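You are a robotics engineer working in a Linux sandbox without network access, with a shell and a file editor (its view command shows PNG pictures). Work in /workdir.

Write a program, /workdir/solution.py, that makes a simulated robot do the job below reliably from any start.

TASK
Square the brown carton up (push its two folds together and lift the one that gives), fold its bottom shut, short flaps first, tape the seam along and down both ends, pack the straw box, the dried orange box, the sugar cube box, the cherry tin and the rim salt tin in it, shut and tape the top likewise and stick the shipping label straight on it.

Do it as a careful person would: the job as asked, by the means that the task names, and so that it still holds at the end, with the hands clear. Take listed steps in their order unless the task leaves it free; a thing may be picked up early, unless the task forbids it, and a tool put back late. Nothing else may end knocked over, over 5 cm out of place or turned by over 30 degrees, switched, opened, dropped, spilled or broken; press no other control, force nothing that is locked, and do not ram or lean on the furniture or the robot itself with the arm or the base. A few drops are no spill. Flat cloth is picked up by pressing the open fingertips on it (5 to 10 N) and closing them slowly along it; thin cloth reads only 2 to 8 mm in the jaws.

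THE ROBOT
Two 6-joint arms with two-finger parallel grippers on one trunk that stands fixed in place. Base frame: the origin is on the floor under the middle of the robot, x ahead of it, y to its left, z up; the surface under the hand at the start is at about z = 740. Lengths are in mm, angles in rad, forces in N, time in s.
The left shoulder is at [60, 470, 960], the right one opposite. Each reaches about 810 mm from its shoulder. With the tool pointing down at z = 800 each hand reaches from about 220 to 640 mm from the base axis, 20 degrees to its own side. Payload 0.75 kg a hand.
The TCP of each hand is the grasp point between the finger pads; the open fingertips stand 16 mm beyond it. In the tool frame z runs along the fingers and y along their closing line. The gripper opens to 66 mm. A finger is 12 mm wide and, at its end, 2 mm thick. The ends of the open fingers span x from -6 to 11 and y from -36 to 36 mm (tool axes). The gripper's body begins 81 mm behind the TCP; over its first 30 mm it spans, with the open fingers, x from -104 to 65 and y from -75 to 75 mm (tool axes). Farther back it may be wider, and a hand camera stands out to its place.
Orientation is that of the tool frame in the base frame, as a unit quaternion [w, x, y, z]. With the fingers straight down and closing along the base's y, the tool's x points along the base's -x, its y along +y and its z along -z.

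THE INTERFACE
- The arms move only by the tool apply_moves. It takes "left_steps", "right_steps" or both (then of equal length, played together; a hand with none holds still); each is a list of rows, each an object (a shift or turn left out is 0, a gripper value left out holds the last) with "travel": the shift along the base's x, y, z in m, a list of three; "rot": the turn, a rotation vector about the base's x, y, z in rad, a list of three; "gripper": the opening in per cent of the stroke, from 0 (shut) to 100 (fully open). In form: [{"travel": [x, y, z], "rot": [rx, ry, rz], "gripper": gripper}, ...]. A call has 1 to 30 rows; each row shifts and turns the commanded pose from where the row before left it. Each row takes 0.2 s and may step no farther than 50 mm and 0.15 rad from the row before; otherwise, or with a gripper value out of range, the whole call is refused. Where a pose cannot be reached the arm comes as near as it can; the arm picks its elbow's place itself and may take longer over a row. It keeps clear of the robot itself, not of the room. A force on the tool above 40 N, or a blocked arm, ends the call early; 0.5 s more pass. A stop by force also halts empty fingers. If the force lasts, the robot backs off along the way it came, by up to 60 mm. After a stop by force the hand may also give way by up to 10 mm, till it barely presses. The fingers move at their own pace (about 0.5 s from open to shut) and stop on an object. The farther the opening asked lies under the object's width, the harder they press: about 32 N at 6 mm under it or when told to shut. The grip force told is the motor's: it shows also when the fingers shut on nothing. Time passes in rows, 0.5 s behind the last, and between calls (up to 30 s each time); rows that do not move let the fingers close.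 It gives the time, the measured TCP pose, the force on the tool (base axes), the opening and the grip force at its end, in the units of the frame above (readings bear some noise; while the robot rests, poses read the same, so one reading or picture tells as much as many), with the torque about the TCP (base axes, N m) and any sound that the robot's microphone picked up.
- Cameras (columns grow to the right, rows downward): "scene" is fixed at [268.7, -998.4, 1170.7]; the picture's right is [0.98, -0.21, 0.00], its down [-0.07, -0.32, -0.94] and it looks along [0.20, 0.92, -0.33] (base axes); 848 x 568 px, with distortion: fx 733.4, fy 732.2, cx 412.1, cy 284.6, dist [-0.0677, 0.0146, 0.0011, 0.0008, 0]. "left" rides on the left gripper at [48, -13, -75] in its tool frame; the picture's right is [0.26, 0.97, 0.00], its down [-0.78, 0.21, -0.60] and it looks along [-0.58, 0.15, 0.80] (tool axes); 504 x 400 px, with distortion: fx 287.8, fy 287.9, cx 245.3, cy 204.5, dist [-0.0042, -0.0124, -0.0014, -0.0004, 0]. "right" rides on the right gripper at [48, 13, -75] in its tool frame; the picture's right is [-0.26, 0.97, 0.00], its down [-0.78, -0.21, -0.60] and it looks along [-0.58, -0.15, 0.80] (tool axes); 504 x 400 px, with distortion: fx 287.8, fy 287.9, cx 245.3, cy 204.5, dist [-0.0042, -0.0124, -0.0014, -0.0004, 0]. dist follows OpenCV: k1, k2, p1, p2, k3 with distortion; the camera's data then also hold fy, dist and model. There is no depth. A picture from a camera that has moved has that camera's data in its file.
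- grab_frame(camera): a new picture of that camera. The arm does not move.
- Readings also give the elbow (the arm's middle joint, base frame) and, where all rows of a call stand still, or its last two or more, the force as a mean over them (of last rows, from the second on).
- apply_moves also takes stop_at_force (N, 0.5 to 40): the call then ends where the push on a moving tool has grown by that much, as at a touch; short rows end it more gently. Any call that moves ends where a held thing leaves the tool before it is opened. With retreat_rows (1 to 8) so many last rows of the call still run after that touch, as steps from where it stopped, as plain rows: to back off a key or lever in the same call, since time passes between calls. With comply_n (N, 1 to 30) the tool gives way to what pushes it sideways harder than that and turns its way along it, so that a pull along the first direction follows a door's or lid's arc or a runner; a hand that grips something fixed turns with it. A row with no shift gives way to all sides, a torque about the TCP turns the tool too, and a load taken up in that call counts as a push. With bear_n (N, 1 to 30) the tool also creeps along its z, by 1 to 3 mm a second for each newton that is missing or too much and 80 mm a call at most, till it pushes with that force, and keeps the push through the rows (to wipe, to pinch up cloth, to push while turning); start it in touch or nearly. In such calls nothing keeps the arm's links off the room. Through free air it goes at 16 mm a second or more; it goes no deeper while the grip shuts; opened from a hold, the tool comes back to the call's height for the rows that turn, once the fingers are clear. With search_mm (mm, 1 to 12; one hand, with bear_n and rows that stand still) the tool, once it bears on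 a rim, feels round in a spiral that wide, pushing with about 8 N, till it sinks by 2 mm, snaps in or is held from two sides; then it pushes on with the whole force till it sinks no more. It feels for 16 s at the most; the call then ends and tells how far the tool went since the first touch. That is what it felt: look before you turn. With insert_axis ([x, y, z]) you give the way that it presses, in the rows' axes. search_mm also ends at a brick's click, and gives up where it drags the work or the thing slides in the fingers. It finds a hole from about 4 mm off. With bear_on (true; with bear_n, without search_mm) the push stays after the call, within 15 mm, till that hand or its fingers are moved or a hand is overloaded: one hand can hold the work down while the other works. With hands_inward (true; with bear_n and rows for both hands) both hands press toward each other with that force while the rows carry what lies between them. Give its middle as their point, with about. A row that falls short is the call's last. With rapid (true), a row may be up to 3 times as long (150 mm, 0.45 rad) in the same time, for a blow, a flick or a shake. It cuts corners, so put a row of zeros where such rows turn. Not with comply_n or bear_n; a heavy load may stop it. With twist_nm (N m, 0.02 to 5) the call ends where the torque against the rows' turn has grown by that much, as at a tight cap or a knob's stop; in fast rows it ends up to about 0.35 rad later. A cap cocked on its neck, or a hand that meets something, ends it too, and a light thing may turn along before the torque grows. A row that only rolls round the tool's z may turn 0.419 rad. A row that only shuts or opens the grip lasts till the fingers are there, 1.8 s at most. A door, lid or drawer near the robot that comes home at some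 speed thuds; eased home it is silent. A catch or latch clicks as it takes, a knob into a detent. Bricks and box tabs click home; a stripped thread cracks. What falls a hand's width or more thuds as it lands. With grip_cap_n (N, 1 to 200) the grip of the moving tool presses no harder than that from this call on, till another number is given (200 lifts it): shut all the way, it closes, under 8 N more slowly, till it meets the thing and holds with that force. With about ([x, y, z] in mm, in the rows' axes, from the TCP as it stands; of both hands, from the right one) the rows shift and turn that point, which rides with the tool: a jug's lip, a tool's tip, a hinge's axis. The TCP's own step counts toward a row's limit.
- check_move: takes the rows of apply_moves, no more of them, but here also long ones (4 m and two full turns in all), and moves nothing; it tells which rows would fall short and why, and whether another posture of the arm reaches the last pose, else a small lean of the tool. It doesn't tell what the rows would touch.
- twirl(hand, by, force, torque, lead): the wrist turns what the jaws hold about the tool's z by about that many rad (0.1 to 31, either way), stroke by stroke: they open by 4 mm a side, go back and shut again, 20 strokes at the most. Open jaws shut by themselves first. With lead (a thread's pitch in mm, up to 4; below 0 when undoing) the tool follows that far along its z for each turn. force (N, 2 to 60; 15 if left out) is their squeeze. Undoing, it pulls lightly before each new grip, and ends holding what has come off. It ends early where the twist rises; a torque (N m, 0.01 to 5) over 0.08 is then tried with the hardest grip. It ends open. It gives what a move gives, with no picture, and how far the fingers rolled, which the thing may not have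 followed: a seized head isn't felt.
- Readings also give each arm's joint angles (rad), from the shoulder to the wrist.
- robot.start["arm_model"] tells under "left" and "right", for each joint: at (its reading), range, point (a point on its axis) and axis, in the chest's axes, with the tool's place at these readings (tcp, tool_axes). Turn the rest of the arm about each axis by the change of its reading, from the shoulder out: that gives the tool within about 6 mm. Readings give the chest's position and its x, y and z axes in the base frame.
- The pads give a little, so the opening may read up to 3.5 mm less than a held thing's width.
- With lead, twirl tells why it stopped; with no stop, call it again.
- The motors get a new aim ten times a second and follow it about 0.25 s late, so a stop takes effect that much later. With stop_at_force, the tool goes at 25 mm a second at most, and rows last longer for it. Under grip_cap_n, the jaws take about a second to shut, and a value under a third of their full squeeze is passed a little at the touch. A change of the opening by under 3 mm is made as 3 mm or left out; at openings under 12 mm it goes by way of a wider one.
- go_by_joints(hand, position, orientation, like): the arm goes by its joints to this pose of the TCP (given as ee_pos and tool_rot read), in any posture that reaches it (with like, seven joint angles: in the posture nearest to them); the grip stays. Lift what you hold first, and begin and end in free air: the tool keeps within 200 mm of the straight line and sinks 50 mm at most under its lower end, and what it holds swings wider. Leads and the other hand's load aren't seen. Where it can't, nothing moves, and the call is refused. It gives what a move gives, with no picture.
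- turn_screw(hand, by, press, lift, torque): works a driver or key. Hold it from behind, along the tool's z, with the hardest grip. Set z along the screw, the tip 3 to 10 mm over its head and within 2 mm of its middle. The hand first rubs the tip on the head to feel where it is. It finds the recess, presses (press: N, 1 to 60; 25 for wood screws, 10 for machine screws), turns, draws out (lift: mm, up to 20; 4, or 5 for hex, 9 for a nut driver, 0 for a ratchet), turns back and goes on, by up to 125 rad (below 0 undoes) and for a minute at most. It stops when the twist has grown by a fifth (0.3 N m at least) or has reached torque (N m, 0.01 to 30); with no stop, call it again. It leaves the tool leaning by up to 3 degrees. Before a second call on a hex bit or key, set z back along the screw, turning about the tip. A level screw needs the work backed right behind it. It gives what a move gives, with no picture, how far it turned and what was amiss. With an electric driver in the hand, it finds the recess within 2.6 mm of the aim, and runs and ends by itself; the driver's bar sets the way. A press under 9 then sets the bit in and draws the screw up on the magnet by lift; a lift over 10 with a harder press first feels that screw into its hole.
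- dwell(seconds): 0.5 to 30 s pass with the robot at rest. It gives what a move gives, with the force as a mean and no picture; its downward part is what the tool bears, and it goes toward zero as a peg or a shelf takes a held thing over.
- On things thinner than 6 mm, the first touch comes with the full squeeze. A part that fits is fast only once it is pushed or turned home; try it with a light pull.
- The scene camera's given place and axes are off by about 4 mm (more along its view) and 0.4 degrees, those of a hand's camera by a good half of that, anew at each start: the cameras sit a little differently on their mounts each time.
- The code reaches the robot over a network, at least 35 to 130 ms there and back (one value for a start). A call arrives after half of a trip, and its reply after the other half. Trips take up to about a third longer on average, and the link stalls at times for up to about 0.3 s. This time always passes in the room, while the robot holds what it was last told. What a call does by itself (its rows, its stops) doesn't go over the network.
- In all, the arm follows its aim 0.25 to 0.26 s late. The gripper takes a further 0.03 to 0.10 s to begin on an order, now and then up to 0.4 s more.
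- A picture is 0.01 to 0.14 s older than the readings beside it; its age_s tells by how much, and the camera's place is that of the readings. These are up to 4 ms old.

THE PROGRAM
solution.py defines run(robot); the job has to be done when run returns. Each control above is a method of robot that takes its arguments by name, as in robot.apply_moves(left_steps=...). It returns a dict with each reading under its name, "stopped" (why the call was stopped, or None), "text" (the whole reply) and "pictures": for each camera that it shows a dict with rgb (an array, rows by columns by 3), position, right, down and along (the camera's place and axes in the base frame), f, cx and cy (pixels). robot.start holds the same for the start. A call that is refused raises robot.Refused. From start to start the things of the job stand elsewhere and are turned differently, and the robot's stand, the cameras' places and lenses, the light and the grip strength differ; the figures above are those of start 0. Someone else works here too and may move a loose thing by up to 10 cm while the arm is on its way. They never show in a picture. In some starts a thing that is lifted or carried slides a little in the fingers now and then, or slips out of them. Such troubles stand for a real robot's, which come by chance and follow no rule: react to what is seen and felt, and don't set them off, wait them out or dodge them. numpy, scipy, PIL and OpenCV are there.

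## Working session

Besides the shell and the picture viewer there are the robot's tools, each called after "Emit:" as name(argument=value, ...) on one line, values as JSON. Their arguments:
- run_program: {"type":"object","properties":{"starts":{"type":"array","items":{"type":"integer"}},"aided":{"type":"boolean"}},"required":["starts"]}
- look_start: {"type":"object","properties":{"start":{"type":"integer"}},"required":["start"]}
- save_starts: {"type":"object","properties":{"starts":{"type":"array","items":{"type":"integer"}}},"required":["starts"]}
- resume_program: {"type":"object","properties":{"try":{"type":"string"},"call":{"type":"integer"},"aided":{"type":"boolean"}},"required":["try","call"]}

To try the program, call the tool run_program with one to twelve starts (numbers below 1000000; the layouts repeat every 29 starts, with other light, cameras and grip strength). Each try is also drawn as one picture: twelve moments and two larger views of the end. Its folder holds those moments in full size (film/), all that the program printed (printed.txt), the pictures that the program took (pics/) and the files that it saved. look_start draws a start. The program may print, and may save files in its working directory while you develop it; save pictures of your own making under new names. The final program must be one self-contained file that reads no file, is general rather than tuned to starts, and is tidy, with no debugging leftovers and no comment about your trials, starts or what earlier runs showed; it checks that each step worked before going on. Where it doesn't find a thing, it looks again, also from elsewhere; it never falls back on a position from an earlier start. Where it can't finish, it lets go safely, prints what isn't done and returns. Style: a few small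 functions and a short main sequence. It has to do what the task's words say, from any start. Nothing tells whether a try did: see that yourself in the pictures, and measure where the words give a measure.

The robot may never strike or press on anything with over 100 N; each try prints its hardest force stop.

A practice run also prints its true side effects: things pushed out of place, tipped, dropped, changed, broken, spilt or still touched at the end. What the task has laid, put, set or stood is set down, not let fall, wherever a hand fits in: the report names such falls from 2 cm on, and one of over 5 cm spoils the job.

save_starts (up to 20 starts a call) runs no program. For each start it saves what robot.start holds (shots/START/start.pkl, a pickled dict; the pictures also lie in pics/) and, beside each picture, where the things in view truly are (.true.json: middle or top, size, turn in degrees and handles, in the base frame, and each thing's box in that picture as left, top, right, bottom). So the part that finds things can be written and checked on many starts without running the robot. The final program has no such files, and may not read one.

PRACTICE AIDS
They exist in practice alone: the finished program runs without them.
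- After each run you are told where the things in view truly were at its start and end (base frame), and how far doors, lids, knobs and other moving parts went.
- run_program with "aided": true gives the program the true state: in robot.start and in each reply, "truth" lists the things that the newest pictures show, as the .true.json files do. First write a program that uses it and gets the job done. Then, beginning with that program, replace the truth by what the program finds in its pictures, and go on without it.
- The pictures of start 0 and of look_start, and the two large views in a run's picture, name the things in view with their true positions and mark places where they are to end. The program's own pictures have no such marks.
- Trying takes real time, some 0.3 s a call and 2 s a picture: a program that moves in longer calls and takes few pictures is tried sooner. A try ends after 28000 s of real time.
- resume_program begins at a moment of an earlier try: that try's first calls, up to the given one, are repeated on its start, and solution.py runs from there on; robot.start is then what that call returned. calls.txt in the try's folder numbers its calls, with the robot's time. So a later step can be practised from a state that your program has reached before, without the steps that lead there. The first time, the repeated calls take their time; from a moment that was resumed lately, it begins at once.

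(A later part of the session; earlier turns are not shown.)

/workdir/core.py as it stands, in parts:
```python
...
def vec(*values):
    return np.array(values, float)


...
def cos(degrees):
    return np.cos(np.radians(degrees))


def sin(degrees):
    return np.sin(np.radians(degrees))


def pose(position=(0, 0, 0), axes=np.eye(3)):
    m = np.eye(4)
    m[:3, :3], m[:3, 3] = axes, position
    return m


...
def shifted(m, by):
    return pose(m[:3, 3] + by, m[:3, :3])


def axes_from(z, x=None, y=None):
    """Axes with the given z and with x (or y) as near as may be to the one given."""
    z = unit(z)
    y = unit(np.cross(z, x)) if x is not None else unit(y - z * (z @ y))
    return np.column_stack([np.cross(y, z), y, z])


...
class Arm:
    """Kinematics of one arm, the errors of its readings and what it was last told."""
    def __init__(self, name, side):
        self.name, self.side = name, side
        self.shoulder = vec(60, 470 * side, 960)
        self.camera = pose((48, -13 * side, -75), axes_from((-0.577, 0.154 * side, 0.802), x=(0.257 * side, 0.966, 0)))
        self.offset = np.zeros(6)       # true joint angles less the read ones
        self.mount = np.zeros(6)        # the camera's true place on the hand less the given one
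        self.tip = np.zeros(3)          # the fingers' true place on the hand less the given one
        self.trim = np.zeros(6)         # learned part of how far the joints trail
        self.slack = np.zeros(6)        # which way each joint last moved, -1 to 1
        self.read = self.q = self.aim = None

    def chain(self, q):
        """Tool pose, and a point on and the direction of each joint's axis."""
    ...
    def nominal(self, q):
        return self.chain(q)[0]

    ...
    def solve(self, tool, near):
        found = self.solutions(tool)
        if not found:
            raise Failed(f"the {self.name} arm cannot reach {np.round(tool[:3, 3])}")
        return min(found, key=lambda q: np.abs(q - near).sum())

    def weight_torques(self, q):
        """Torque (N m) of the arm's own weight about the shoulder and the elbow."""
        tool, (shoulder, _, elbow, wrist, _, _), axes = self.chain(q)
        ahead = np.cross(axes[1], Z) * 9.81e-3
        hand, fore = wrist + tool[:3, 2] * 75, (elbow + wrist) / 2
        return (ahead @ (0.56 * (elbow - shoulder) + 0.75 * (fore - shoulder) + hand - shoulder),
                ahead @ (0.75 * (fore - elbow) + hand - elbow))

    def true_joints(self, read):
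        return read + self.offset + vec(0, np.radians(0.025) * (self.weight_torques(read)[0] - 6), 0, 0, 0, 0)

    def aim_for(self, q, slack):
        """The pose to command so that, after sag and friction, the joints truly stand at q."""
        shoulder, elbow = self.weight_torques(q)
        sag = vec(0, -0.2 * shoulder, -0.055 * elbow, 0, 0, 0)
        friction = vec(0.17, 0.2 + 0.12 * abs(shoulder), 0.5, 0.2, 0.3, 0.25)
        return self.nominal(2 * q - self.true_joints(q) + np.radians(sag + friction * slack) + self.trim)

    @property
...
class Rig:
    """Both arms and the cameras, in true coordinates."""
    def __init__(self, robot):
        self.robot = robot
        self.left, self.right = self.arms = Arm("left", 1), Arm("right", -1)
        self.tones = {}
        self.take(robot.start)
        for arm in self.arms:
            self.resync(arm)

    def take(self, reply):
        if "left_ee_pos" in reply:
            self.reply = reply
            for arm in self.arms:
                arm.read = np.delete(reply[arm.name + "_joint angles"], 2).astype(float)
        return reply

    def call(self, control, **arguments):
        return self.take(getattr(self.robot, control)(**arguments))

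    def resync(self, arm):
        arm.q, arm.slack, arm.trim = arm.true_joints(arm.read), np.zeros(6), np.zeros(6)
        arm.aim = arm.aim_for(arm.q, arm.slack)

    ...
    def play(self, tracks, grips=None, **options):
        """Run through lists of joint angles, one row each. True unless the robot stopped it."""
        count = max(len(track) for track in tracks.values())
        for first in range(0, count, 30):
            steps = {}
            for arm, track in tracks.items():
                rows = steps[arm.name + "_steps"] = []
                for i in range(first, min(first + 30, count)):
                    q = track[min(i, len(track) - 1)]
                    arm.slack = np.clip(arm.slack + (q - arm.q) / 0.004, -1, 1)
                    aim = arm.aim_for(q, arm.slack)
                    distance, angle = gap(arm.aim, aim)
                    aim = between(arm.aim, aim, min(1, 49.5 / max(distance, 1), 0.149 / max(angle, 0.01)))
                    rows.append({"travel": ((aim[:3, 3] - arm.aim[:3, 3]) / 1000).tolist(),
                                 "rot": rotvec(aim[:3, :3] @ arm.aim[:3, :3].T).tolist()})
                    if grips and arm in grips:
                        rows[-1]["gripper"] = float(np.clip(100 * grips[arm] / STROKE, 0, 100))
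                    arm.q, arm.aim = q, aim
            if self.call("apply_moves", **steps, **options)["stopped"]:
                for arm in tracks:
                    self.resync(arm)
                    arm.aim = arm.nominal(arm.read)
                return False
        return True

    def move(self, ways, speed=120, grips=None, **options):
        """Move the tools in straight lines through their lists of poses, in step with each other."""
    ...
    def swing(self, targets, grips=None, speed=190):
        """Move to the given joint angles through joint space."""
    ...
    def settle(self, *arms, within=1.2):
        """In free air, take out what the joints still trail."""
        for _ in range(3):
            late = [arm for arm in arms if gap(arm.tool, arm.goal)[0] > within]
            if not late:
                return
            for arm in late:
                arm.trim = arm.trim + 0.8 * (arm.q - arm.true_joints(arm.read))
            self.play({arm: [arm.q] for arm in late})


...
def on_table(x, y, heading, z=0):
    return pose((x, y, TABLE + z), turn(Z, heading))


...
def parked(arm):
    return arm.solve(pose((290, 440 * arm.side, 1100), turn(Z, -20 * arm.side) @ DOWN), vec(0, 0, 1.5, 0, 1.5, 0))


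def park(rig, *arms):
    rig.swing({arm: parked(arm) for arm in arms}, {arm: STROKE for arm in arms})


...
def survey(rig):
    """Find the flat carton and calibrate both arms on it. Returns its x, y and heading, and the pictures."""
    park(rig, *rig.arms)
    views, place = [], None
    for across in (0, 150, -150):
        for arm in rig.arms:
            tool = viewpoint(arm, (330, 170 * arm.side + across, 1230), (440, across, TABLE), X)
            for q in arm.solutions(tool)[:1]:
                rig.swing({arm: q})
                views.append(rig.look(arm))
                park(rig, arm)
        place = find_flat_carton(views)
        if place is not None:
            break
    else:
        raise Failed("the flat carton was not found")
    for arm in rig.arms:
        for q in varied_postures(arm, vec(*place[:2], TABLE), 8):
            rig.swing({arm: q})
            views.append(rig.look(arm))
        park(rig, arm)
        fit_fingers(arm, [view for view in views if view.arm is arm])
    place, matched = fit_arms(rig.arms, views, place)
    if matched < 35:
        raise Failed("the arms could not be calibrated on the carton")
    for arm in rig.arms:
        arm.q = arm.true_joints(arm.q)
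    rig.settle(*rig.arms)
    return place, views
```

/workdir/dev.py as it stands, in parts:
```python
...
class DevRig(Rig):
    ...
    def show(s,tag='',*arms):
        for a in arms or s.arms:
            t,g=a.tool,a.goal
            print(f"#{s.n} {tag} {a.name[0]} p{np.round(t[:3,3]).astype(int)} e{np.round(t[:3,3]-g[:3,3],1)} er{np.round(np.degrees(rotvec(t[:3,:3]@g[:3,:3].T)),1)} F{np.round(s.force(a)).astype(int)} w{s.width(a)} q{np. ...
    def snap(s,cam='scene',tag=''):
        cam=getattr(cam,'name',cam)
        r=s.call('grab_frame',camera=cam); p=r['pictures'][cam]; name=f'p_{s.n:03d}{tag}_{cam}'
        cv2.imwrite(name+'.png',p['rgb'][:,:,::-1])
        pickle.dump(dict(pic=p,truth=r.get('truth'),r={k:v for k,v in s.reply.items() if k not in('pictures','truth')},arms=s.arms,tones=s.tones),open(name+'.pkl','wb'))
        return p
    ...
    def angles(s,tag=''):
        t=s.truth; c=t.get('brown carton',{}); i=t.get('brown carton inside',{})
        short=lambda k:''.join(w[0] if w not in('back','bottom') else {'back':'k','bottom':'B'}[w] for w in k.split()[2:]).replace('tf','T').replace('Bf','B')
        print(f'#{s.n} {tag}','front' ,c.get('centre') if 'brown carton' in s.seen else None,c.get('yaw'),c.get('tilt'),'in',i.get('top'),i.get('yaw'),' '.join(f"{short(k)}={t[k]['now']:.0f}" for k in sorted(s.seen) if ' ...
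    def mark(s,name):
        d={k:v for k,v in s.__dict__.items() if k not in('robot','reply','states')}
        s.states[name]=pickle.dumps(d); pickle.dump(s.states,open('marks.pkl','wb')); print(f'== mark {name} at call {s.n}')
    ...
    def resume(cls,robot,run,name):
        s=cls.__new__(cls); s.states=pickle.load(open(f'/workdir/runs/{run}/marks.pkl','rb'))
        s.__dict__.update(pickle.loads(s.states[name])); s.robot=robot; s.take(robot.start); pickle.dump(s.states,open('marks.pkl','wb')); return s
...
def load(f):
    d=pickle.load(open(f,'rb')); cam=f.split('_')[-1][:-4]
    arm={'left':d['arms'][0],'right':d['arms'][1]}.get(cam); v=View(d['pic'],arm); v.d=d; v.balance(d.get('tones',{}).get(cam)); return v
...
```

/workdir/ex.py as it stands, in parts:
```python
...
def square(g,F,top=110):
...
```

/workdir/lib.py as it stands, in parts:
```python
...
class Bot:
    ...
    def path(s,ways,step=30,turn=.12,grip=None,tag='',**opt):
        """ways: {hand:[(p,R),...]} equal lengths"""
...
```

View /workdir/start0/pics/000_scene.png

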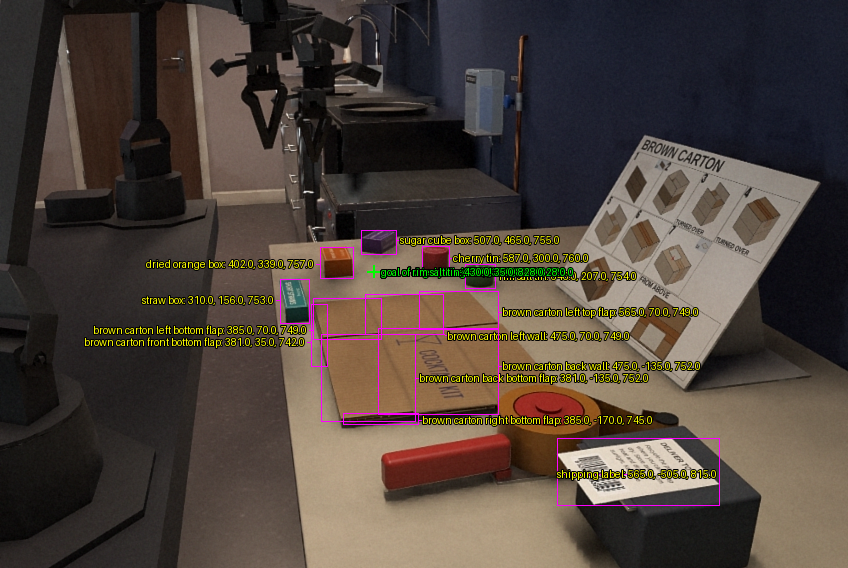

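```bash
cd /workdir; cat runs/010_start0/printed.txt | tail -40; cat start0/pics/000_scene.json | head -c 1500; python3 -c "
import json
for t in json.load(open('shots/0/pics/000_scene.true.json'))['things']: print(t)
"
```

```text
[478.73 -52.13  -0.23] [(array([ 0.38, -0.18, -0.01, -0.1 , -2.01,  0.02]), array([ 0.45,  0.95, -2.53])), (array([ 1.08,  0.05, -0.09, -3.12, -1.06,  1.75]), array([ 0.06, -0.6 , -0.04]))]
#46  l p[ 296  440 1103] e[-0.2  0.6 -0.7] er[ 0.2  0.3 -0.2] F[ 1  0 -5] w65.9 q[ 0.1 -0.4  1.8 -0.   1.7 -0.2]
#46  r p[ 295 -447 1101] e[-0.1 -0.9  0.4] er[-0.   0.1  0.1] F[ 1 -1 -6] w65.9 q[ 0.1 -0.4  1.8  0.   1.7 -0.2]
== mark survey at call 46
#52 down l p[479 175 759] e[-0.7  2.4  1.7] er[0.1 0.4 0.3] F[-6  4  7] w65.9 q[0.5 0.8 1.4 0.2 0.9 2. ]
#52 down r p[ 478 -276  767] e[0.6 1.5 9.5] er[-0.  -0.4 -0.1] F[-1  0  7] w65.9 q[0.3 0.6 1.7 0.4 0.8 1.6]
#53 press l p[483 168 758] e[3.5 3.7 1.1] er[0.3 0.2 0.7] F[-10   8   4] w65.9 q[0.5 0.8 1.4 0.2 0.9 2. ]
#53 press r p[ 481 -267  765] e[ 3.2 -3.8  6.9] er[-0.  -0.4 -1.3] F[-8 -5  3] w65.9 q[0.3 0.6 1.7 0.4 0.8 1.7]
#53  front None -90.0 0 in [431.0, 38.0, 828.0] -91.0 kT=0 kw=178 fT=0 lB=0 lT=0 lw=2 rB=-0 rw=2
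#55 th10 r p[ 479 -263  786] e[ 0.8 -0.4  8.3] er[-0.2 -0.  -0.9] F[ 9  4 -5] w65.9 q[0.3 0.6 1.7 0.5 0.8 1.6]
#55  front None -90.0 0 in [431.0, 38.0, 828.0] -90.0 kT=0 kw=178 fT=0 lB=0 lT=0 lw=2 rB=-0 rw=2
#56 th25 r p[ 479 -254  819] e[ 0.7 -2.4  7.7] er[-0.2 -0.1 -0.4] F[10  4 -4] w65.9 q[0.3 0.5 1.7 0.6 0.9 1.5]
#56  front None -90.0 0 in [431.0, 38.0, 828.0] -90.0 kw=178 fB=0 fT=0 lB=0 lT=0 lw=2 rB=-0 rw=2
#58 th50 r p[ 478 -212  870] e[ 0.2 -3.6  6.8] er[-0.2 -0.  -0.9] F[ 0 -1 -6] w65.9 q[0.4 0.5 1.6 0.6 1.  1.7]
#58  front None -90.0 0 in [431.0, 37.0, 828.0] -90.0 kT=0 kw=178 fB=0 fT=0 lB=0 lT=0 lw=2 rB=-0 rw=2
#59 th75 r p[ 479 -147  905] e[ 0.2 -3.7  8. ] er[-0.2  0.  -1.1] F[-10  -5  -1] w65.9 q[0.5 0.5 1.4 0.5 1.  1.9]
#59  front None -90.0 0 in [431.0, 37.0, 828.0] -90.0 kB=0 kT=0 kw=178 fB=0 fT=0 lB=0 lT=0 lw=2 rw=2
#61 th90 r p[ 479 -109  910] e[ 0.5 -3.9  7.8] er[-0.2 -0.1 -1.3] F[-10  -6  -2] w65.9 q[0.6 0.6 1.3 0.5 1.1 2. ]
#61  front None -90.0 0 in [431.0, 37.0, 828.0] -90.0 kB=0 kT=0 kw=178 fB=0 fT=0 lB=0 lT=0 lw=2 rw=2
#62 th110 r p[480 -51 902] e[ 1.  -3.6  9.4] er[-0.2 -0.1 -1.1] F[-12 -10  -1] w65.9 q[0.7 0.7 1.1 0.4 1.1 2.1]
#62  front None -90.0 0 in [431.0, 37.0, 828.0] -90.0 kB=0 kT=0 kw=178 fB=0 fT=0 lB=0 lT=0 lw=2 rw=2
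#64 back front None -90.0 0 in [431.0, 37.0, 828.0] -90.0 kB=0 kT=0 kw=178 fB=0 fT=0 lB=0 lT=0 lw=2 rw=2
#65 dwell front None -90.0 0 in [431.0, 37.0, 828.0] -90.0 kB=0 kT=0 kw=178 fB=0 fT=0 lB=0 lT=0 lw=2 rw=2
{"position": [268.7, -998.4, 1170.7], "right": [0.9778, -0.2094, 0.0], "down": [-0.069, -0.3223, -0.9441], "along": [0.1977, 0.9232, -0.3296], "f": 733.4, "cx": 412.1, "cy": 284.6, "fy": 732.2, "dist": [-0.0677, 0.0146, 0.0011, 0.0008, 0], "model": "radial", "age_s": 0.092}{'name': 'brown carton', 'centre': [475.0, 35.0, 742.0], 'size': [240.0, 101.0, 4.0], 'yaw': -90.0, 'tilt': 0, 'foot_top_z': [740.0, 743.0]}
{'name': 'straw box', 'centre': [310.0, 156.0, 753.0], 'size': [140.0, 36.0, 26.0], 'yaw': -89.0, 'tilt': 0, 'foot_top_z': [740.0, 766.0], 'box': [280, 279, 309, 323]}
{'name': 'brown carton inside', 'top': [430.0, 35.0, 828.0], 'size': [228.0, 158.0], 'yaw': -90.0}
{'name': 'dried orange box', 'centre': [402.0, 339.0, 757.0], 'size': [85.0, 52.0, 34.0], 'yaw': -90.0, 'tilt': 0, 'foot_top_z': [740.0, 774.0], 'box': [320, 247, 353, 278]}
{'name': 'sugar cube box', 'centre': [507.0, 465.0, 755.0], 'size': [70.0, 46.0, 30.0], 'yaw': -127.0, 'tilt': 0, 'foot_top_z': [740.0, 770.0], 'box': [361, 230, 396, 254]}
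{'name': 'cherry tin', 'centre': [587.0, 300.0, 760.0], 'size': [52.0, 52.0, 40.0], 'yaw': 159.0, 'tilt': 0, 'foot_top_z': [740.0, 780.0], 'box': [422, 246, 449, 273]}
{'name': 'rim salt tin', 'centre': [646.0, 207.0, 754.0], 'size': [54.0, 54.0, 28.0], 'yaw': -94.0, 'tilt': 0, 'foot_top_z': [740.0, 768.0], 'box': [465, 264, 495, 288]}
{'name': 'shipping label', 'centre': [565.0, -505.0, 815.0], 'size': [76.0, 114.0, 0.0], 'yaw': -90.0, 'tilt': 0, 'foot_top_z': [814.0, 816.0], 'box': [557, 438, 719, 505]}
{'name': 'brown carton left bottom flap', 'centre': [385.0, 70.0, 749.0], 'handles': [[350.0, 43.0, 750.0]], 'moves': 'turns', 'axis': [0.0, -1.0, 0.03], 'pivot': [428.0, 70.0, 749.0], 'now': 0.0, 'shut_open': [90.0, 0.0], 'box': [313, 298, 381, 339]}
{'name': 'brown carton left wall', 'centre': [475.0, 70.0, 749.0], 'moves': 'turns', 'axis': [-1.0, 0.0, 0.0], 'pivot': [475.0, -15.0, 750.0], 'now': 2.0, 'shut_open': [90.0, 0.0], 'box': [365, 294, 443, 334]}
{'name': 'brown carton front bottom flap', 'centre': [381.0, 35.0, 742.0], 'handles': [[346.0, 74.0, 742.0]], 'moves': 'turns', 'axis': [0.0, 1.0, 0.0], 'pivot': [424.0, 35.0, 742.0], 'now': 0.0, 'shut_open': [90.0, 0.0], 'box': [311, 304, 327, 366]}
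{'name': 'brown carton back bottom flap', 'centre': [381.0, -135.0, 752.0], 'handles': [[346.0, -174.0, 752.0]], 'moves': 'turns', 'axis': [0.0, -1.0, 0.0], 'pivot': [424.0, -135.0, 752.0], 'now': 0.0, 'shut_open': [90.0, 0.0], 'box': [321, 334, 415, 421]}
{'name': 'brown carton right bottom flap', 'centre': [385.0, -170.0, 745.0], 'handles': [[350.0, -143.0, 744.0]], 'moves': 'turns', 'axis': [0.0, 1.0, -0.03], 'pivot': [428.0, -170.0, 745.0], 'now': -0.0, 'shut_open': [90.0, 0.0], 'box': [343, 413, 418, 424]}
{'name': 'brown carton left top flap', 'centre': [565.0, 70.0, 749.0], 'handles': [[600.0, 70.0, 749.0]], 'moves': 'turns', 'axis': [0.0, 1.0, -0.03], 'pivot': [522.0, 70.0, 749.0], 'now': 0.0, 'shut_open': [90.0, 0.0], 'box': [419, 291, 498, 329]}
{'name': 'brown carton back wall', 'centre': [475.0, -135.0, 752.0], 'moves': 'turns', 'axis': [-1.0, 0.0, 0.0], 'pivot': [475.0, -255.0, 750.0], 'now': 178.0, 'shut_open': [90.0, 0.0], 'box': [378, 328, 498, 414]}
{'name': 'brown carton front top flap', 'centre': [569.0, 35.0, 742.0], 'handles': [[604.0, 35.0, 742.0]], 'moves': 'turns', 'axis': [0.0, -1.0, 0.0], 'pivot': [526.0, 35.0, 742.0], 'now': 0.0, 'shut_open': [90.0, 0.0]}
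```

```bash
cd /workdir; cat > ff.py <<'E'
from dev import *
log=pickle.load(open('runs/011_start0/log.pkl','rb'))
A=[Arm('left',1),Arm('right',-1)]
rows=[]
for L in log:
    for a,d in zip(A,L):
        qa=a.solve(d['aim'],d['q'])  # commanded joints
        tool,pts,axes=a.chain(d['read'])
        sh,el=a.weight_torques(d['read'])
        hand=tool[:3,2]*75*9.81e-3
        tw=np.array([np.cross(hand,-Z)@ax for ax in axes])
        rows.append((np.degrees(qa-d['read']),d['slack'],np.array([0,sh,el,tw[3],tw[4],0]),d['k'],d['seg']%2,np.linalg.norm(d['e'])))
D,S,T,K,F,E=[np.array(c) for c in zip(*rows)]
for j in range(6):
    ok=(abs(S[:,j])>.99)&(K>.05)
    M=np.c_[np.ones(len(S)),T[:,j],S[:,j],S[:,j]*abs(T[:,j])]
    c=np.linalg.lstsq(M[ok],D[ok,j],rcond=None)[0]; r=D[:,j]-M@c
    print(j,c.round(3),r[ok].std().round(3),r[~ok].std().round(3),T[:,j].min().round(2),T[:,j].max().round(2),[ (k,(r*S[:,j])[ok&(K==k)].mean().round(2)) for k in (.06,.5,.96,1)])
print(np.percentile(E,[50,90,100]))
E
python3 ff.py
```

```text
0 [0.13 0.   0.2  0.  ] 0.194 0.211 0.0 0.0 [(0.06, np.float64(0.02)), (0.5, np.float64(0.0)), (0.96, np.float64(-0.01)), (1, np.float64(-0.01))]
1 [-0.13 -0.16  0.46  0.08] 0.188 0.262 2.22 9.6 [(0.06, np.float64(0.0)), (0.5, np.float64(0.01)), (0.96, np.float64(-0.01)), (1, np.float64(-0.0))]
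2 [ 0.22 -0.14  0.72 -0.07] 0.264 0.299 2.88 4.33 [(0.06, np.float64(0.0)), (0.5, np.float64(0.02)), (0.96, np.float64(-0.0)), (1, np.float64(-0.01))]
3 [-0.01 -0.8   0.14  0.16] 0.205 0.22 -0.62 0.61 [(0.06, np.float64(0.01)), (0.5, np.float64(0.01)), (0.96, np.float64(-0.02)), (1, np.float64(-0.0))]
4 [-0.06 -0.42  0.23 -0.1 ] 0.252 0.268 -0.44 0.42 [(0.06, np.float64(0.01)), (0.5, np.float64(0.0)), (0.96, np.float64(0.01)), (1, np.float64(-0.03))]
5 [0.16 0.   0.24 0.  ] 0.303 0.305 0.0 0.0 [(0.06, np.float64(-0.01)), (0.5, np.float64(-0.0)), (0.96, np.float64(0.0)), (1, np.float64(0.01))]
[2.15 3.61 5.84]
```

```bash
cd /workdir; cat >> ff.py <<'E'
side=np.tile([0,1],len(log))
for s in (0,1):
  for j in range(6):
    ok=(abs(S[:,j])>.99)&(K>.05)&(side==s)
    M=np.c_[np.ones(len(S)),T[:,j],S[:,j],S[:,j]*abs(T[:,j])]
    c=np.linalg.lstsq(M[ok],D[ok,j],rcond=None)[0]; r=D[:,j]-M@c
    print(s,j,c.round(3),r[ok].std().round(3), r[side==s].reshape(8,-1).mean(1).round(2))
for i,a in enumerate(A):
    e=np.array([L[i]['e'] for L in log]); print(e.mean(0),e.std(0)); print(e.reshape(8,-1,3).mean(1).T)
E
python3 ff.py | tail -20; tail -5 runs/011_start0/printed.txt
```

```text
0 0 [-0.    0.    0.19  0.  ] 0.13 [ 0.03  0.04  0.    0.05  0.01 -0.04 -0.05 -0.01]
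0 1 [-0.29 -0.14  0.46  0.09] 0.16 [-0.04 -0.05 -0.03  0.05 -0.03  0.01  0.07 -0.08]
0 2 [ 0.09 -0.13  0.71 -0.08] 0.262 [ 0.11  0.1   0.07 -0.    0.08 -0.05 -0.08 -0.22]
0 3 [ 0.04 -0.7   0.12  0.3 ] 0.179 [-0.05 -0.06  0.05  0.05  0.03 -0.06 -0.02  0.06]
0 4 [ 0.04 -0.41  0.27 -0.1 ] 0.232 [-0.16 -0.02 -0.05  0.03 -0.06 -0.06  0.08  0.23]
0 5 [0.01 0.   0.29 0.  ] 0.218 [-0.03  0.12 -0.02  0.1  -0.01  0.02 -0.06 -0.07]
1 0 [0.26 0.   0.22 0.  ] 0.156 [-0.23 -0.05  0.01  0.06  0.09  0.03  0.02  0.05]
1 1 [ 0.04 -0.18  0.48  0.07] 0.178 [-0.16 -0.02 -0.05  0.1   0.02  0.08 -0.03  0.03]
1 2 [-0.24  0.    0.3   0.04] 0.235 [ 0.06 -0.01  0.1  -0.18  0.03 -0.02  0.02 -0.01]
1 3 [-0.06 -0.78  0.16  0.04] 0.214 [ 0.11  0.11  0.07  0.04 -0.16 -0.18 -0.04  0.01]
1 4 [-0.16 -0.63  0.2  -0.13] 0.229 [ 0.03  0.   -0.05  0.1  -0.01 -0.1  -0.02 -0.06]
1 5 [0.3  0.   0.17 0.  ] 0.288 [-0.24 -0.09  0.05  0.08  0.24  0.07 -0.09  0.02]
[-0.79  0.33 -0.71] [1.   0.81 1.68]
[[-0.47 -0.4  -0.73 -0.51 -0.87 -1.54 -0.98 -0.78]
 [ 0.28  0.31  0.37  0.77  0.49  0.23  0.01  0.21]
 [-0.03 -0.01 -0.96 -0.88 -0.16 -0.88 -0.7  -2.05]]
[-0.34 -1.62  0.77] [0.77 1.01 1.31]
[[-0.2  -0.4   0.14 -0.56 -0.15 -0.6  -0.63 -0.31]
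 [-0.22 -1.33 -2.04 -1.98 -1.95 -1.84 -1.78 -1.78]
 [ 0.58  0.67  1.18  0.7   0.11  1.57  0.56  0.79]]
#1 gbj l p[ 294  438 1099] e[ 4.3 -2.1 -1.5] er[0.2 0.5 0.1] F[ 8 -2  4] w65.9 q[ 0.1 -0.4  1.8 -0.   1.7 -0.2]
1.5
#2 gbj r p[ 293 -439 1100] e[ 2.7  1.1 -0.3] er[0.  0.5 0.1] F[7 1 5] w65.9 q[ 0.1 -0.4  1.8  0.   1.7 -0.2]
3.3
```

```bash
cd /workdir; python3 - <<'E'
s=open('core.py').read()
s=s.replace("""        self.trim = np.zeros(6)         # learned part of how far the joints trail
""","""        self.bias = np.zeros(6)         # learned part of how far the joints trail everywhere
        self.trim = np.zeros(6)         # and in the present posture
""")
s=s.replace("""        sag = vec(0, -0.2 * shoulder, -0.055 * elbow, 0, 0, 0)
        friction = vec(0.17, 0.2 + 0.12 * abs(shoulder), 0.5, 0.2, 0.3, 0.25)
        return self.nominal(2 * q - self.true_joints(q) + np.radians(sag + friction * slack) + self.trim)
""","""        tool, _, axes = self.chain(q)
        wrist = axes @ np.cross(Z, tool[:3, 2])
        sag = vec(0, -0.18 * shoulder, -0.08 * elbow, -0.55 * wrist[3], -0.35 * wrist[4], 0)
        friction = vec(0.2, 0.44 + 0.08 * abs(shoulder), 0.45, 0.17, 0.21, 0.24)
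        lead = np.radians(sag + friction * slack) + self.bias + self.trim
        return self.nominal(2 * q - self.true_joints(q) + lead)
""")
s=s.replace("""        self.take(robot.start)
        for arm in self.arms:
            self.resync(arm)
""","""        self.take(robot.start)
        for arm in self.arms:
            self.jump(arm, parked(arm))
""")
s=s.replace("""    def resync(self, arm):
""","""    def jump(self, arm, q):
        \"\"\"Go far by the robot's own planner, which also makes its command known.\"\"\"
        arm.q, arm.slack, arm.trim = q, np.sign(q - arm.read), np.zeros(6)
        arm.aim = arm.aim_for(q, arm.slack)
        self.call("go_by_joints", hand=arm.name, position=arm.aim[:3, 3].tolist(), like=np.insert(q, 2, 0).tolist(),
                  orientation=np.roll(Rotation.from_matrix(arm.aim[:3, :3]).as_quat(), 1).tolist())

    def resync(self, arm):
""")
s=s.replace("""                    aim = arm.aim_for(q, arm.slack)
                    distance""","""                    arm.trim = arm.trim * np.exp(-np.abs(q - arm.q) / 0.1)
                    aim = arm.aim_for(q, arm.slack)
                    distance""")
s=s.replace("""                arm.trim = arm.trim + 0.8 * (arm.q - arm.true_joints(arm.read))
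""","""                error = arm.q - arm.true_joints(arm.read)
                off = np.abs(error) > 0.0015
                arm.bias = arm.bias + 0.1 * error
                arm.trim = arm.trim + off * np.where(error * arm.slack > 0, 0.8, 0.4) * error
                arm.slack = np.where(off, np.sign(error), arm.slack)
""")
s=s.replace("""    rig.settle(*rig.arms)
    return place, views""","""    return place, views""")
s=s.replace("""    park(rig, *rig.arms)
    views, place = [], None""","""    views, place = [], None""")
open('core.py','w').write(s)
E
cat > solution.py <<'E'
import sys; sys.path.insert(0,'/workdir')
from ex import *
def run(robot):
    g=DevRig(robot)
    place,views=survey(g); print(place); g.mem['place']=place; g.show()
    g.mark('survey')
    square(g,on_table(*place))
E
```

```text
(no output)
```

Emit:
run_program(starts=[0], aided=true)

```text
start 0: the program ran to its end; ended at 124 s after 64 calls; force stops 0; side effects: kit carton right is still touched; picture: runs/012_start0/film.png
truly, at the start (base frame, mm): brown carton middle [475.0, 35.0, 742.0], turned -90.0 degrees; straw box middle [310.0, 156.0, 753.0], turned -89.0 degrees; brown carton inside top [430.0, 35.0, 828.0], turned -90.0 degrees; dried orange box middle [402.0, 339.0, 757.0], turned -90.0 degrees; sugar cube box middle [507.0, 465.0, 755.0], turned -127.0 degrees; cherry tin middle [587.0, 300.0, 760.0], turned 159.0 degrees; rim salt tin middle [646.0, 207.0, 754.0], turned -94.0 degrees; shipping label middle [565.0, -505.0, 815.0], turned -90.0 degrees; brown carton left bottom flap middle [385.0, 70.0, 749.0], turned to 0.0 degrees (shut 90.0, open 0.0); brown carton left wall middle [475.0, 70.0, 749.0], turned to 2.0 degrees (shut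 90.0, open 0.0); brown carton front bottom flap middle [381.0, 35.0, 742.0], turned to 0.0 degrees (shut 90.0, open 0.0); brown carton back bottom flap middle [381.0, -135.0, 752.0], turned to 0.0 degrees (shut 90.0, open 0.0); brown carton right bottom flap middle [385.0, -170.0, 745.0], turned to -0.0 degrees (shut 90.0, open 0.0); brown carton left top flap middle [565.0, 70.0, 749.0], turned to 0.0 degrees (shut 90.0, open 0.0); brown carton back wall middle [475.0, -135.0, 752.0], turned to 178.0 degrees (shut 90.0, open 0.0); brown carton front top flap middle [569.0, 35.0, 742.0], turned to 0.0 degrees (shut 90.0, open 0.0)
truly, at the end (base frame, mm): brown carton middle [483.0, 51.0, 797.0], turned -88.0 degrees; straw box middle [310.0, 156.0, 753.0], turned -89.0 degrees; brown carton inside top [436.0, 90.0, 874.0], turned -88.0 degrees; dried orange box middle [402.0, 339.0, 757.0], turned -90.0 degrees; sugar cube box middle [507.0, 465.0, 755.0], turned -127.0 degrees; cherry tin middle [587.0, 300.0, 760.0], turned 159.0 degrees; rim salt tin middle [646.0, 207.0, 754.0], turned -94.0 degrees; shipping label middle [565.0, -505.0, 815.0], turned -90.0 degrees; brown carton right wall middle [488.0, -82.0, 935.0], turned to 44.2 degrees (shut 90.0, open 0.0); brown carton left wall middle [479.0, 134.0, 825.0], turned to 44.2 degrees (shut 90.0, open 0.0); brown carton right bottom flap middle [398.0, -85.0, 935.0], turned to 0.2 degrees (shut 90.0, open 0.0); brown carton right top flap middle [578.0, -78.0, 935.0], turned to 0.4 degrees (shut 90.0, open 0.0); brown carton left top flap middle [569.0, 137.0, 825.0], turned to 0.0 degrees (shut 90.0, open 0.0); brown carton left bottom flap middle [390.0, 130.0, 825.0], turned to 0.0 degrees (shut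 90.0, open 0.0); brown carton back wall middle [485.0, 1.0, 962.0], turned to 135.8 degrees (shut 90.0, open 0.0); brown carton front top flap middle [576.0, 55.0, 798.0], turned to 1.3 degrees (shut 90.0, open 0.0)
truly, parts that move: brown carton left bottom flap turns from 90 (shut) to 0 (open) degrees: 0 at the start, 0 to 0 on the way, 0 at the end; brown carton left wall turns from 90 (shut) to 0 (open) degrees: 2 at the start, 2 to 76.8 on the way, 44.2 at the end; brown carton front bottom flap turns from 90 (shut) to 0 (open) degrees: 0 at the start, 0 to 0 on the way, 0 at the end; brown carton back bottom flap turns from 90 (shut) to 0 (open) degrees: 0 at the start, 0 to 0 on the way, 0 at the end; brown carton right bottom flap turns from 90 (shut) to 0 (open) degrees: -0 at the start, -0 to 0.2 on the way, 0.2 at the end; brown carton left top flap turns from 90 (shut) to 0 (open) degrees: 0 at the start, 0 to 0 on the way, 0 at the end; brown carton back wall turns from 90 (shut) to 0 (open) degrees: 178 at the start, 103.2 to 178 on the way, 135.8 at the end; brown carton front top flap turns from 90 (shut) to 0 (open) degrees: 0 at the start, 0 to 2.4 on the way, 1.3 at the end
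[479.09 -51.78  -0.15]
#44  l p[ 294  441 1104] e[-2.4  1.   0.2] er[0.3 0.4 0.2] F[ 2 -1  0] w65.9 q[ 0.1 -0.4  1.8 -0.   1.7 -0.2]
#44  r p[ 295 -446 1101] e[ 0.2 -0.2  0.6] er[0.1 0.3 0. ] F[ 0  1 -6] w65.9 q[ 0.1 -0.4  1.8  0.   1.7 -0.2]
== mark survey at call 44
#50 down l p[481 172 758] e[ 1.  -0.6  0.7] er[ 0.2 -0.2  0. ] F[-8  5  6] w65.9 q[0.5 0.8 1.4 0.2 0.9 2. ]
#50 down r p[ 478 -274  760] e[-0.5  2.3  2.3] er[ 0.2 -0.5  0.7] F[2 1 4] w65.9 q[0.3 0.6 1.7 0.4 0.8 1.6]
#51 press l p[482 167 758] e[1.9 1.7 0.6] er[ 0.1 -0.4 -0.1] F[-9  8  6] w65.9 q[0.6 0.8 1.4 0.2 0.9 2. ]
#51 press r p[ 480 -267  758] e[ 1.6 -4.3  0.2] er[-0.  -0.1 -0.2] F[-10  -7   2] w65.9 q[0.3 0.7 1.7 0.4 0.8 1.7]
#51  front None -90.0 0 in [431.0, 37.0, 829.0] -91.0 kT=0 kw=178 fT=0 lB=0 lT=0 lw=2 rB=-0 rw=2
#53 th10 r p[ 478 -266  776] e[-0.3 -4.3 -1.1] er[-0.4  0.  -0.1] F[ 9  1 -6] w65.9 q[0.3 0.6 1.7 0.5 0.8 1.6]
#53  front None -90.0 0 in [430.0, 41.0, 834.0] -91.0 kT=0 kw=178 fT=0 lB=0 lT=0 lw=2 rB=-0 rw=2
#54 th25 r p[ 480 -262  809] e[  1.6 -11.   -2.5] er[-0.8 -0.3  0.1] F[ 8 -4 -4] w65.9 q[0.3 0.5 1.7 0.6 0.8 1.5]
#54  front None -90.0 0 in [430.0, 51.0, 843.0] -90.0 kT=0 kw=178 fT=0 lB=0 lT=0 lw=2 rB=-0 rw=2
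#56 th50 r p[ 481 -216  865] e[ 2.1 -8.5  2.2] er[-0.5 -0.7 -0. ] F[-2 -6 -4] w65.9 q[0.4 0.5 1.6 0.6 0.9 1.6]
#56  front None -90.0 0 in [431.0, 42.0, 829.0] -90.0 kT=0 kw=136 fT=0 lB=0 lT=0 lw=44 rB=-0 rT=-0 rw=44
#57 th75 r p[ 480 -147  899] e[ 0.7 -3.4  2.5] er[ 0.  -0.4 -0.1] F[-11  -8   0] w65.9 q[0.5 0.5 1.4 0.5 1.  1.9]
#57  front None -90.0 0 in [430.0, 38.0, 830.0] -90.0 kT=0 kw=107 fT=0 lB=0 lT=0 lw=73 rB=-0 rT=-0 rw=73
#59 th90 r p[ 484 -114  903] e[ 4.8 -9.4  0.2] er[-0.5 -0.6 -0.4] F[-12 -14   0] w65.9 q[0.6 0.6 1.3 0.5 1.1 2. ]
#59  front [475.0, 40.0, 765.0] -91.0 10 in [431.0, 55.0, 851.0] -91.0 kT=0 kw=109 lB=0 lT=0 lw=71 rB=-0 rT=-0 rw=71
#60 th110 r p[495 -70 893] e[ 15.6 -23.    1.1] er[-1.7 -1.4 -0.7] F[-10 -15   1] w65.9 q[0.6 0.7 1.1 0.4 1.1 2.1]
#60  front [480.0, 53.0, 790.0] -90.0 22 in [441.0, 87.0, 873.0] -90.0 kw=103 fT=2 lB=-0 lT=-0 lw=77 rB=0 rT=0 rw=77
#62 back front [483.0, 51.0, 798.0] -88.0 28 in [437.0, 90.0, 874.0] -88.0 kw=136 fT=1 lB=0 lT=0 lw=44 rB=0 rT=0 rw=44
#63 dwell front [483.0, 51.0, 797.0] -88.0 28 in [436.0, 90.0, 874.0] -88.0 kw=136 fT=1 lB=0 lT=0 lw=44 rB=0 rT=0 rw=44
```

View /workdir/runs/012_start0/film.png

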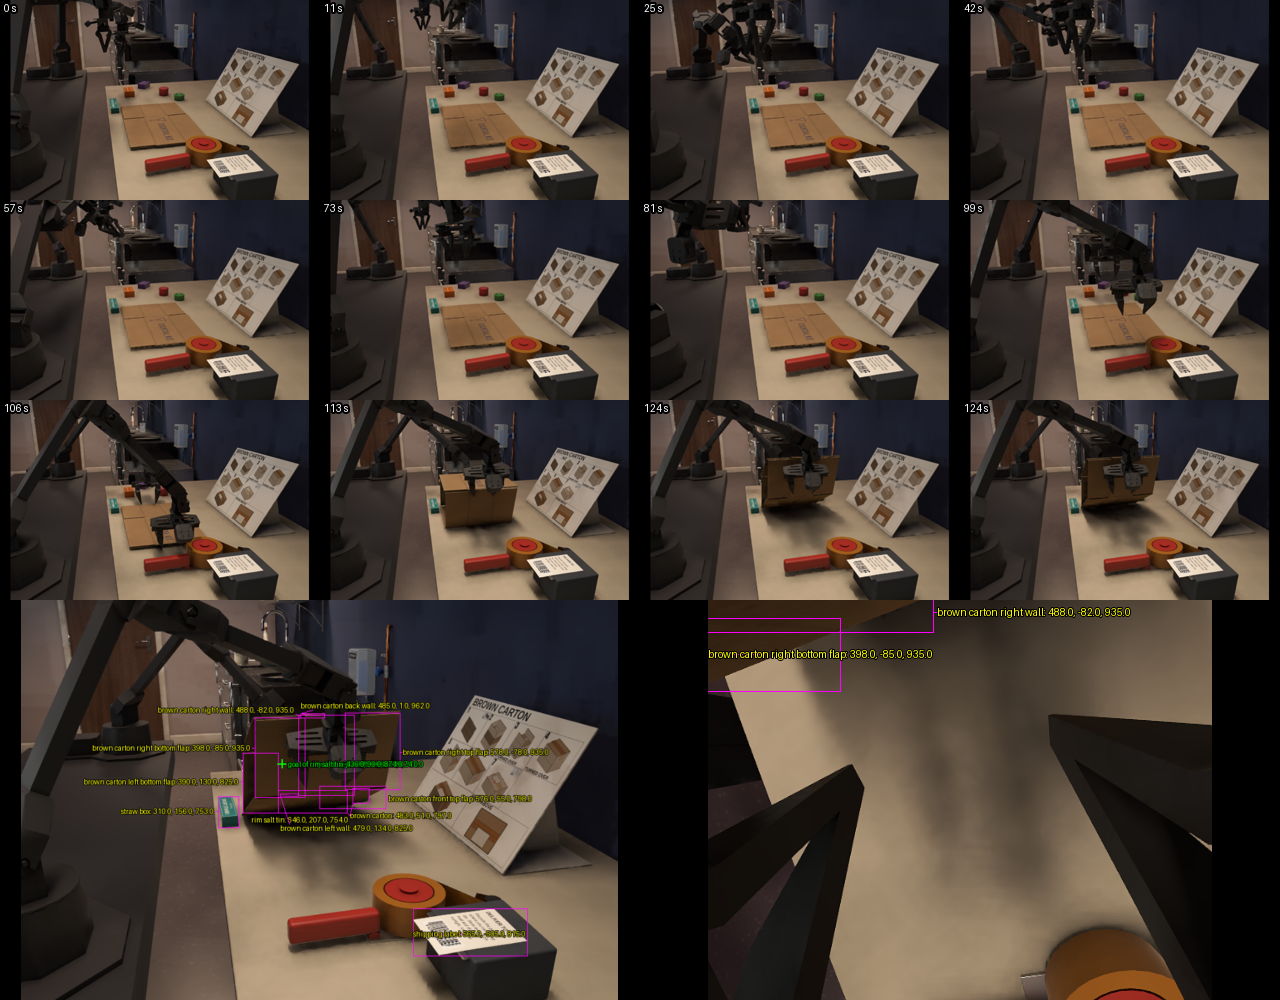

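```bash
cd /workdir
cat > ex.py <<'E'
from dev import *
def pusher(contact,push,lean):
    """open fingers side by side; their +x edge at the tip touches contact, pushing along push"""
    z=push*sin(lean)-Z*cos(lean)
    return pose(contact,axes_from(z,x=push))@pose((-8.6,0,-16))
def square(g,F,tops=(90,)):
    L,R=g.arms; e=F[:3,1]; c=F[:3,3]; ax=F[:3,0]; W=44
    lf=c+e*205; 
    def lp(th,back=0): 
        lean=np.interp(th,[20,90,130],[20,40,70]); return pusher(lf+e*back+Z*(1.5+10*sin(lean)),-e,lean)
    def rp(th,back=0):
        lean=np.interp(th,[2,40,90,130],[20,25,35,55])
        a=min(W*sin(lean)/sin(th)-2,np.interp(th,[2,45],[0,30]))
        fold=lf-e*(240+170*cos(th))+Z*(3.6+170*sin(th))
        down=e*cos(th)-Z*sin(th); out=-e*sin(th)-Z*cos(th)
        tip=fold+down*a+out*3.6+np.interp(th,[2,20],[1,0])*(e*8-Z*4)-e*back
        z=e*sin(lean)-Z*cos(lean); A=axes_from(z,x=-ax); 
        return pose(tip+(e*cos(lean)+Z*sin(lean))*W/2,A)@pose((-3.7,0,-16))
    g.swing({L:L.solve(shifted(lp(2,8),Z*120),L.q),R:R.solve(shifted(rp(2,16),Z*120),R.q)},{R:W})
    g.move({L:[shifted(lp(2,8),Z*15)],R:[shifted(rp(2,16),Z*15)]}); g.settle(L,R)
    g.move({L:[lp(2,8)],R:[rp(2,16)]},speed=50); g.show('down')
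    g.move({L:[lp(2)],R:[rp(2)]},speed=25); g.show('press'); g.angles(); g.snap()
    last=2
    def to(th,tag=''):
        nonlocal last
        ths=np.linspace(last,th,6)[1:]; last=th
        g.move({L:[lp(t) for t in ths],R:[rp(t) for t in ths]},speed=60); g.show(f'th{th}',R); g.angles(tag)
    for th in(10,18,25,35,50,75): to(th)
    g.snap()
    for top,wait in tops:
        to(top); g.snap()
        if wait: g.call('dwell',seconds=wait)
        for th in range(top-12,top-61,-12): to(th,'back')
E
cat > solution.py <<'E'
import sys; sys.path.insert(0,'/workdir')
from ex import *
def run(robot):
    g=DevRig.resume(robot,'012_start0','survey')
    square(g,on_table(*g.mem['place']),[(90,0),(90,25),(115,0)])
E
```

```text
(no output)
```

Emit:
resume_program(try="012_start0", call=44, aided=true)

```text
start 0: the program ran to its end; ended at 177 s after 37 calls; force stops 1, the hardest at 40 N; side effects: kit carton right is still touched; picture: runs/013_start0/film.png
truly, at the start (base frame, mm): brown carton middle [475.0, 35.0, 742.0], turned -90.0 degrees; straw box middle [310.0, 156.0, 753.0], turned -89.0 degrees; brown carton inside top [430.0, 35.0, 828.0], turned -90.0 degrees; dried orange box middle [402.0, 339.0, 757.0], turned -90.0 degrees; sugar cube box middle [507.0, 465.0, 755.0], turned -127.0 degrees; cherry tin middle [587.0, 300.0, 760.0], turned 159.0 degrees; rim salt tin middle [646.0, 207.0, 754.0], turned -94.0 degrees; shipping label middle [565.0, -505.0, 815.0], turned -90.0 degrees; brown carton left bottom flap middle [385.0, 70.0, 749.0], turned to 0.0 degrees (shut 90.0, open 0.0); brown carton left wall middle [475.0, 70.0, 749.0], turned to 2.0 degrees (shut 90.0, open 0.0); brown carton front bottom flap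 middle [381.0, 35.0, 742.0], turned to 0.0 degrees (shut 90.0, open 0.0); brown carton back bottom flap middle [381.0, -135.0, 752.0], turned to 0.0 degrees (shut 90.0, open 0.0); brown carton right bottom flap middle [385.0, -170.0, 745.0], turned to -0.0 degrees (shut 90.0, open 0.0); brown carton left top flap middle [565.0, 70.0, 749.0], turned to 0.0 degrees (shut 90.0, open 0.0); brown carton back wall middle [475.0, -135.0, 752.0], turned to 178.0 degrees (shut 90.0, open 0.0); brown carton front top flap middle [569.0, 35.0, 742.0], turned to 0.0 degrees (shut 90.0, open 0.0)
truly, at the end (base frame, mm): brown carton middle [493.0, 70.0, 791.0], turned -89.0 degrees; straw box middle [310.0, 156.0, 753.0], turned -89.0 degrees; brown carton inside top [447.0, 105.0, 870.0], turned -89.0 degrees; dried orange box middle [402.0, 339.0, 757.0], turned -90.0 degrees; sugar cube box middle [507.0, 465.0, 755.0], turned -127.0 degrees; cherry tin middle [587.0, 300.0, 760.0], turned 159.0 degrees; rim salt tin middle [657.0, 218.0, 754.0], turned -101.0 degrees; shipping label middle [565.0, -505.0, 815.0], turned -90.0 degrees; brown carton right wall middle [496.0, -116.0, 878.0], turned to 2.0 degrees (shut 90.0, open 0.0); brown carton left wall middle [492.0, 104.0, 783.0], turned to 2.0 degrees (shut 90.0, open 0.0); brown carton back wall middle [495.0, -81.0, 870.0], turned to 178.0 degrees (shut 90.0, open 0.0); brown carton right bottom flap middle [406.0, -117.0, 878.0], turned to -0.0 degrees (shut 90.0, open 0.0); brown carton left bottom flap middle [402.0, 103.0, 783.0], turned to 0.0 degrees (shut 90.0, open 0.0); brown carton left top flap middle [582.0, 106.0, 783.0], turned to -0.3 degrees (shut 90.0, open 0.0); brown carton back bottom flap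 middle [401.0, -83.0, 870.0], turned to 0.0 degrees (shut 90.0, open 0.0); brown carton right top flap middle [585.0, -115.0, 878.0], turned to -0.0 degrees (shut 90.0, open 0.0)
truly, parts that move: brown carton left bottom flap turns from 90 (shut) to 0 (open) degrees: 0 at the start, 0 to 0 on the way, 0 at the end; brown carton left wall turns from 90 (shut) to 0 (open) degrees: 2 at the start, 2 to 2 on the way, 2 at the end; brown carton front bottom flap turns from 90 (shut) to 0 (open) degrees: 0 at the start, 0 to 0 on the way, -0 at the end; brown carton back bottom flap turns from 90 (shut) to 0 (open) degrees: 0 at the start, 0 to 0 on the way, 0 at the end; brown carton right bottom flap turns from 90 (shut) to 0 (open) degrees: -0 at the start, -0 to -0 on the way, -0 at the end; brown carton left top flap turns from 90 (shut) to 0 (open) degrees: 0 at the start, -0.4 to 0 on the way, -0.3 at the end; brown carton back wall turns from 90 (shut) to 0 (open) degrees: 178 at the start, 178 to 178 on the way, 178 at the end; brown carton front top flap turns from 90 (shut) to 0 (open) degrees: 0 at the start, 0 to 0 on the way, 0 at the end
=-0 rT=-0 rw=2
#71 th66 r p[ 484 -139  913] e[ 1.8  0.1 11. ] er[ 0.6 -1.  -0.2] F[12  6 -2] w44.4 q[0.5 0.5 1.4 0.6 1.  0.2]
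#71 back front [485.0, 64.0, 799.0] -89.0 29 in [440.0, 105.0, 875.0] -89.0 kB=0 kw=178 lB=0 lT=-0 lw=2 rB=-0 rT=-0 rw=2
#72 th54 r p[ 486 -164  899] e[ 3.6 -0.3 14.1] er[ 0.9 -1.2  0.1] F[11  5 -1] w44.4 q[0.4 0.5 1.5 0.6 1.  0.2]
#72 back front [485.0, 60.0, 791.0] -89.0 24 in [440.0, 95.0, 870.0] -89.0 kB=0 kw=178 lB=0 lT=-0 lw=2 rB=-0 rT=-0 rw=2
#73 th42 r p[ 485 -184  873] e[ 2.8 -0.6 12. ] er[ 0.8 -1.4  0. ] F[2 0 2] w44.4 q[0.4 0.5 1.5 0.6 0.9 0.1]
#73 back front [485.0, 56.0, 782.0] -90.0 19 in [440.0, 85.0, 863.0] -90.0 kB=0 kw=178 lB=0 lT=-0 lw=2 rB=-0 rT=-0 rw=2
#74 th30 r p[ 486 -205  851] e[ 3.6 -0.2 12.3] er[ 0.7 -1.4  0.1] F[2 2 4] w44.4 q[0.4 0.5 1.6 0.5 0.9 0.1]
#74 back front [485.0, 54.0, 770.0] -90.0 14 in [440.0, 74.0, 855.0] -90.0 kB=0 kw=178 lB=0 lT=-0 lw=2 rB=-0 rT=-0 rw=2
  #75 >> ['stopped in row 22 (right hand): the force on the tool passed its limit at 40 N (the readings are from after the stop); the commanded pose is now the measured one']
#75 th115 r p[515 -77 947] e[0. 0. 0.] er[0. 0. 0.] F[ 2  0 -1] w44.4 q[0.5 0.6 1.3 0.8 0.9 0.2]
#75  front [505.0, 92.0, 810.0] -85.0 35 in [456.0, 137.0, 881.0] -85.0 kB=0 kT=0 kw=178 lB=0 lw=2 rB=-0 rT=-0 rw=2
#77 th103 r p[506 -73 948] e[ 23.  -20.2  38.5] er[ 1.8 -3.3 -2.9] F[  7 -12   7] w44.8 q[0.5 0.6 1.3 0.8 0.9 0.2]
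#77 back front [504.0, 95.0, 810.0] -86.0 35 in [456.0, 142.0, 881.0] -86.0 kB=0 kw=178 lB=0 lT=-0 lw=2 rB=-0 rT=-0 rw=2
#78 th91 r p[489 -83 939] e[ 6.6 -3.8 22.9] er[ 1.2 -1.7 -0.9] F[13  2  0] w44.4 q[0.5 0.6 1.3 0.7 1.  0.3]
#78 back front [499.0, 88.0, 810.0] -88.0 35 in [453.0, 136.0, 881.0] -88.0 kB=0 kw=178 lB=0 lT=-0 lw=2 rB=-0 rT=-0 rw=2
#79 th79 r p[ 483 -106  932] e[ 0.6  2.9 18.7] er[ 1.2 -1.3  0.3] F[12  7 -1] w44.4 q[0.5 0.5 1.3 0.6 1.  0.2]
#79 back front [494.0, 79.0, 806.0] -89.0 33 in [453.0, 136.0, 881.0] -88.0 kB=0 kT=0 kw=178 lB=0 lT=-0 lw=2 rB=-0 rT=-0 rw=2
#80 th67 r p[ 482 -134  922] e[-0.8  2.9 19.1] er[ 1.  -1.5  0.6] F[12  6 -2] w44.4 q[0.5 0.5 1.4 0.6 1.  0.2]
#80 back front [493.0, 74.0, 799.0] -89.0 29 in [453.0, 136.0, 881.0] -88.0 kB=0 kw=178 fB=-0 lB=0 lT=-0 lw=2 rB=-0 rT=-0 rw=2
#81 th55 r p[ 483 -160  906] e[ 1.   2.  20.1] er[ 1.3 -1.7  0.3] F[ 6  4 -3] w44.4 q[0.4 0.5 1.5 0.6 1.  0.2]
#81 back front [493.0, 70.0, 791.0] -89.0 24 in [453.0, 136.0, 881.0] -88.0 kB=0 kw=178 fB=-0 lB=0 lT=-0 lw=2 rB=-0 rT=-0 rw=2
```

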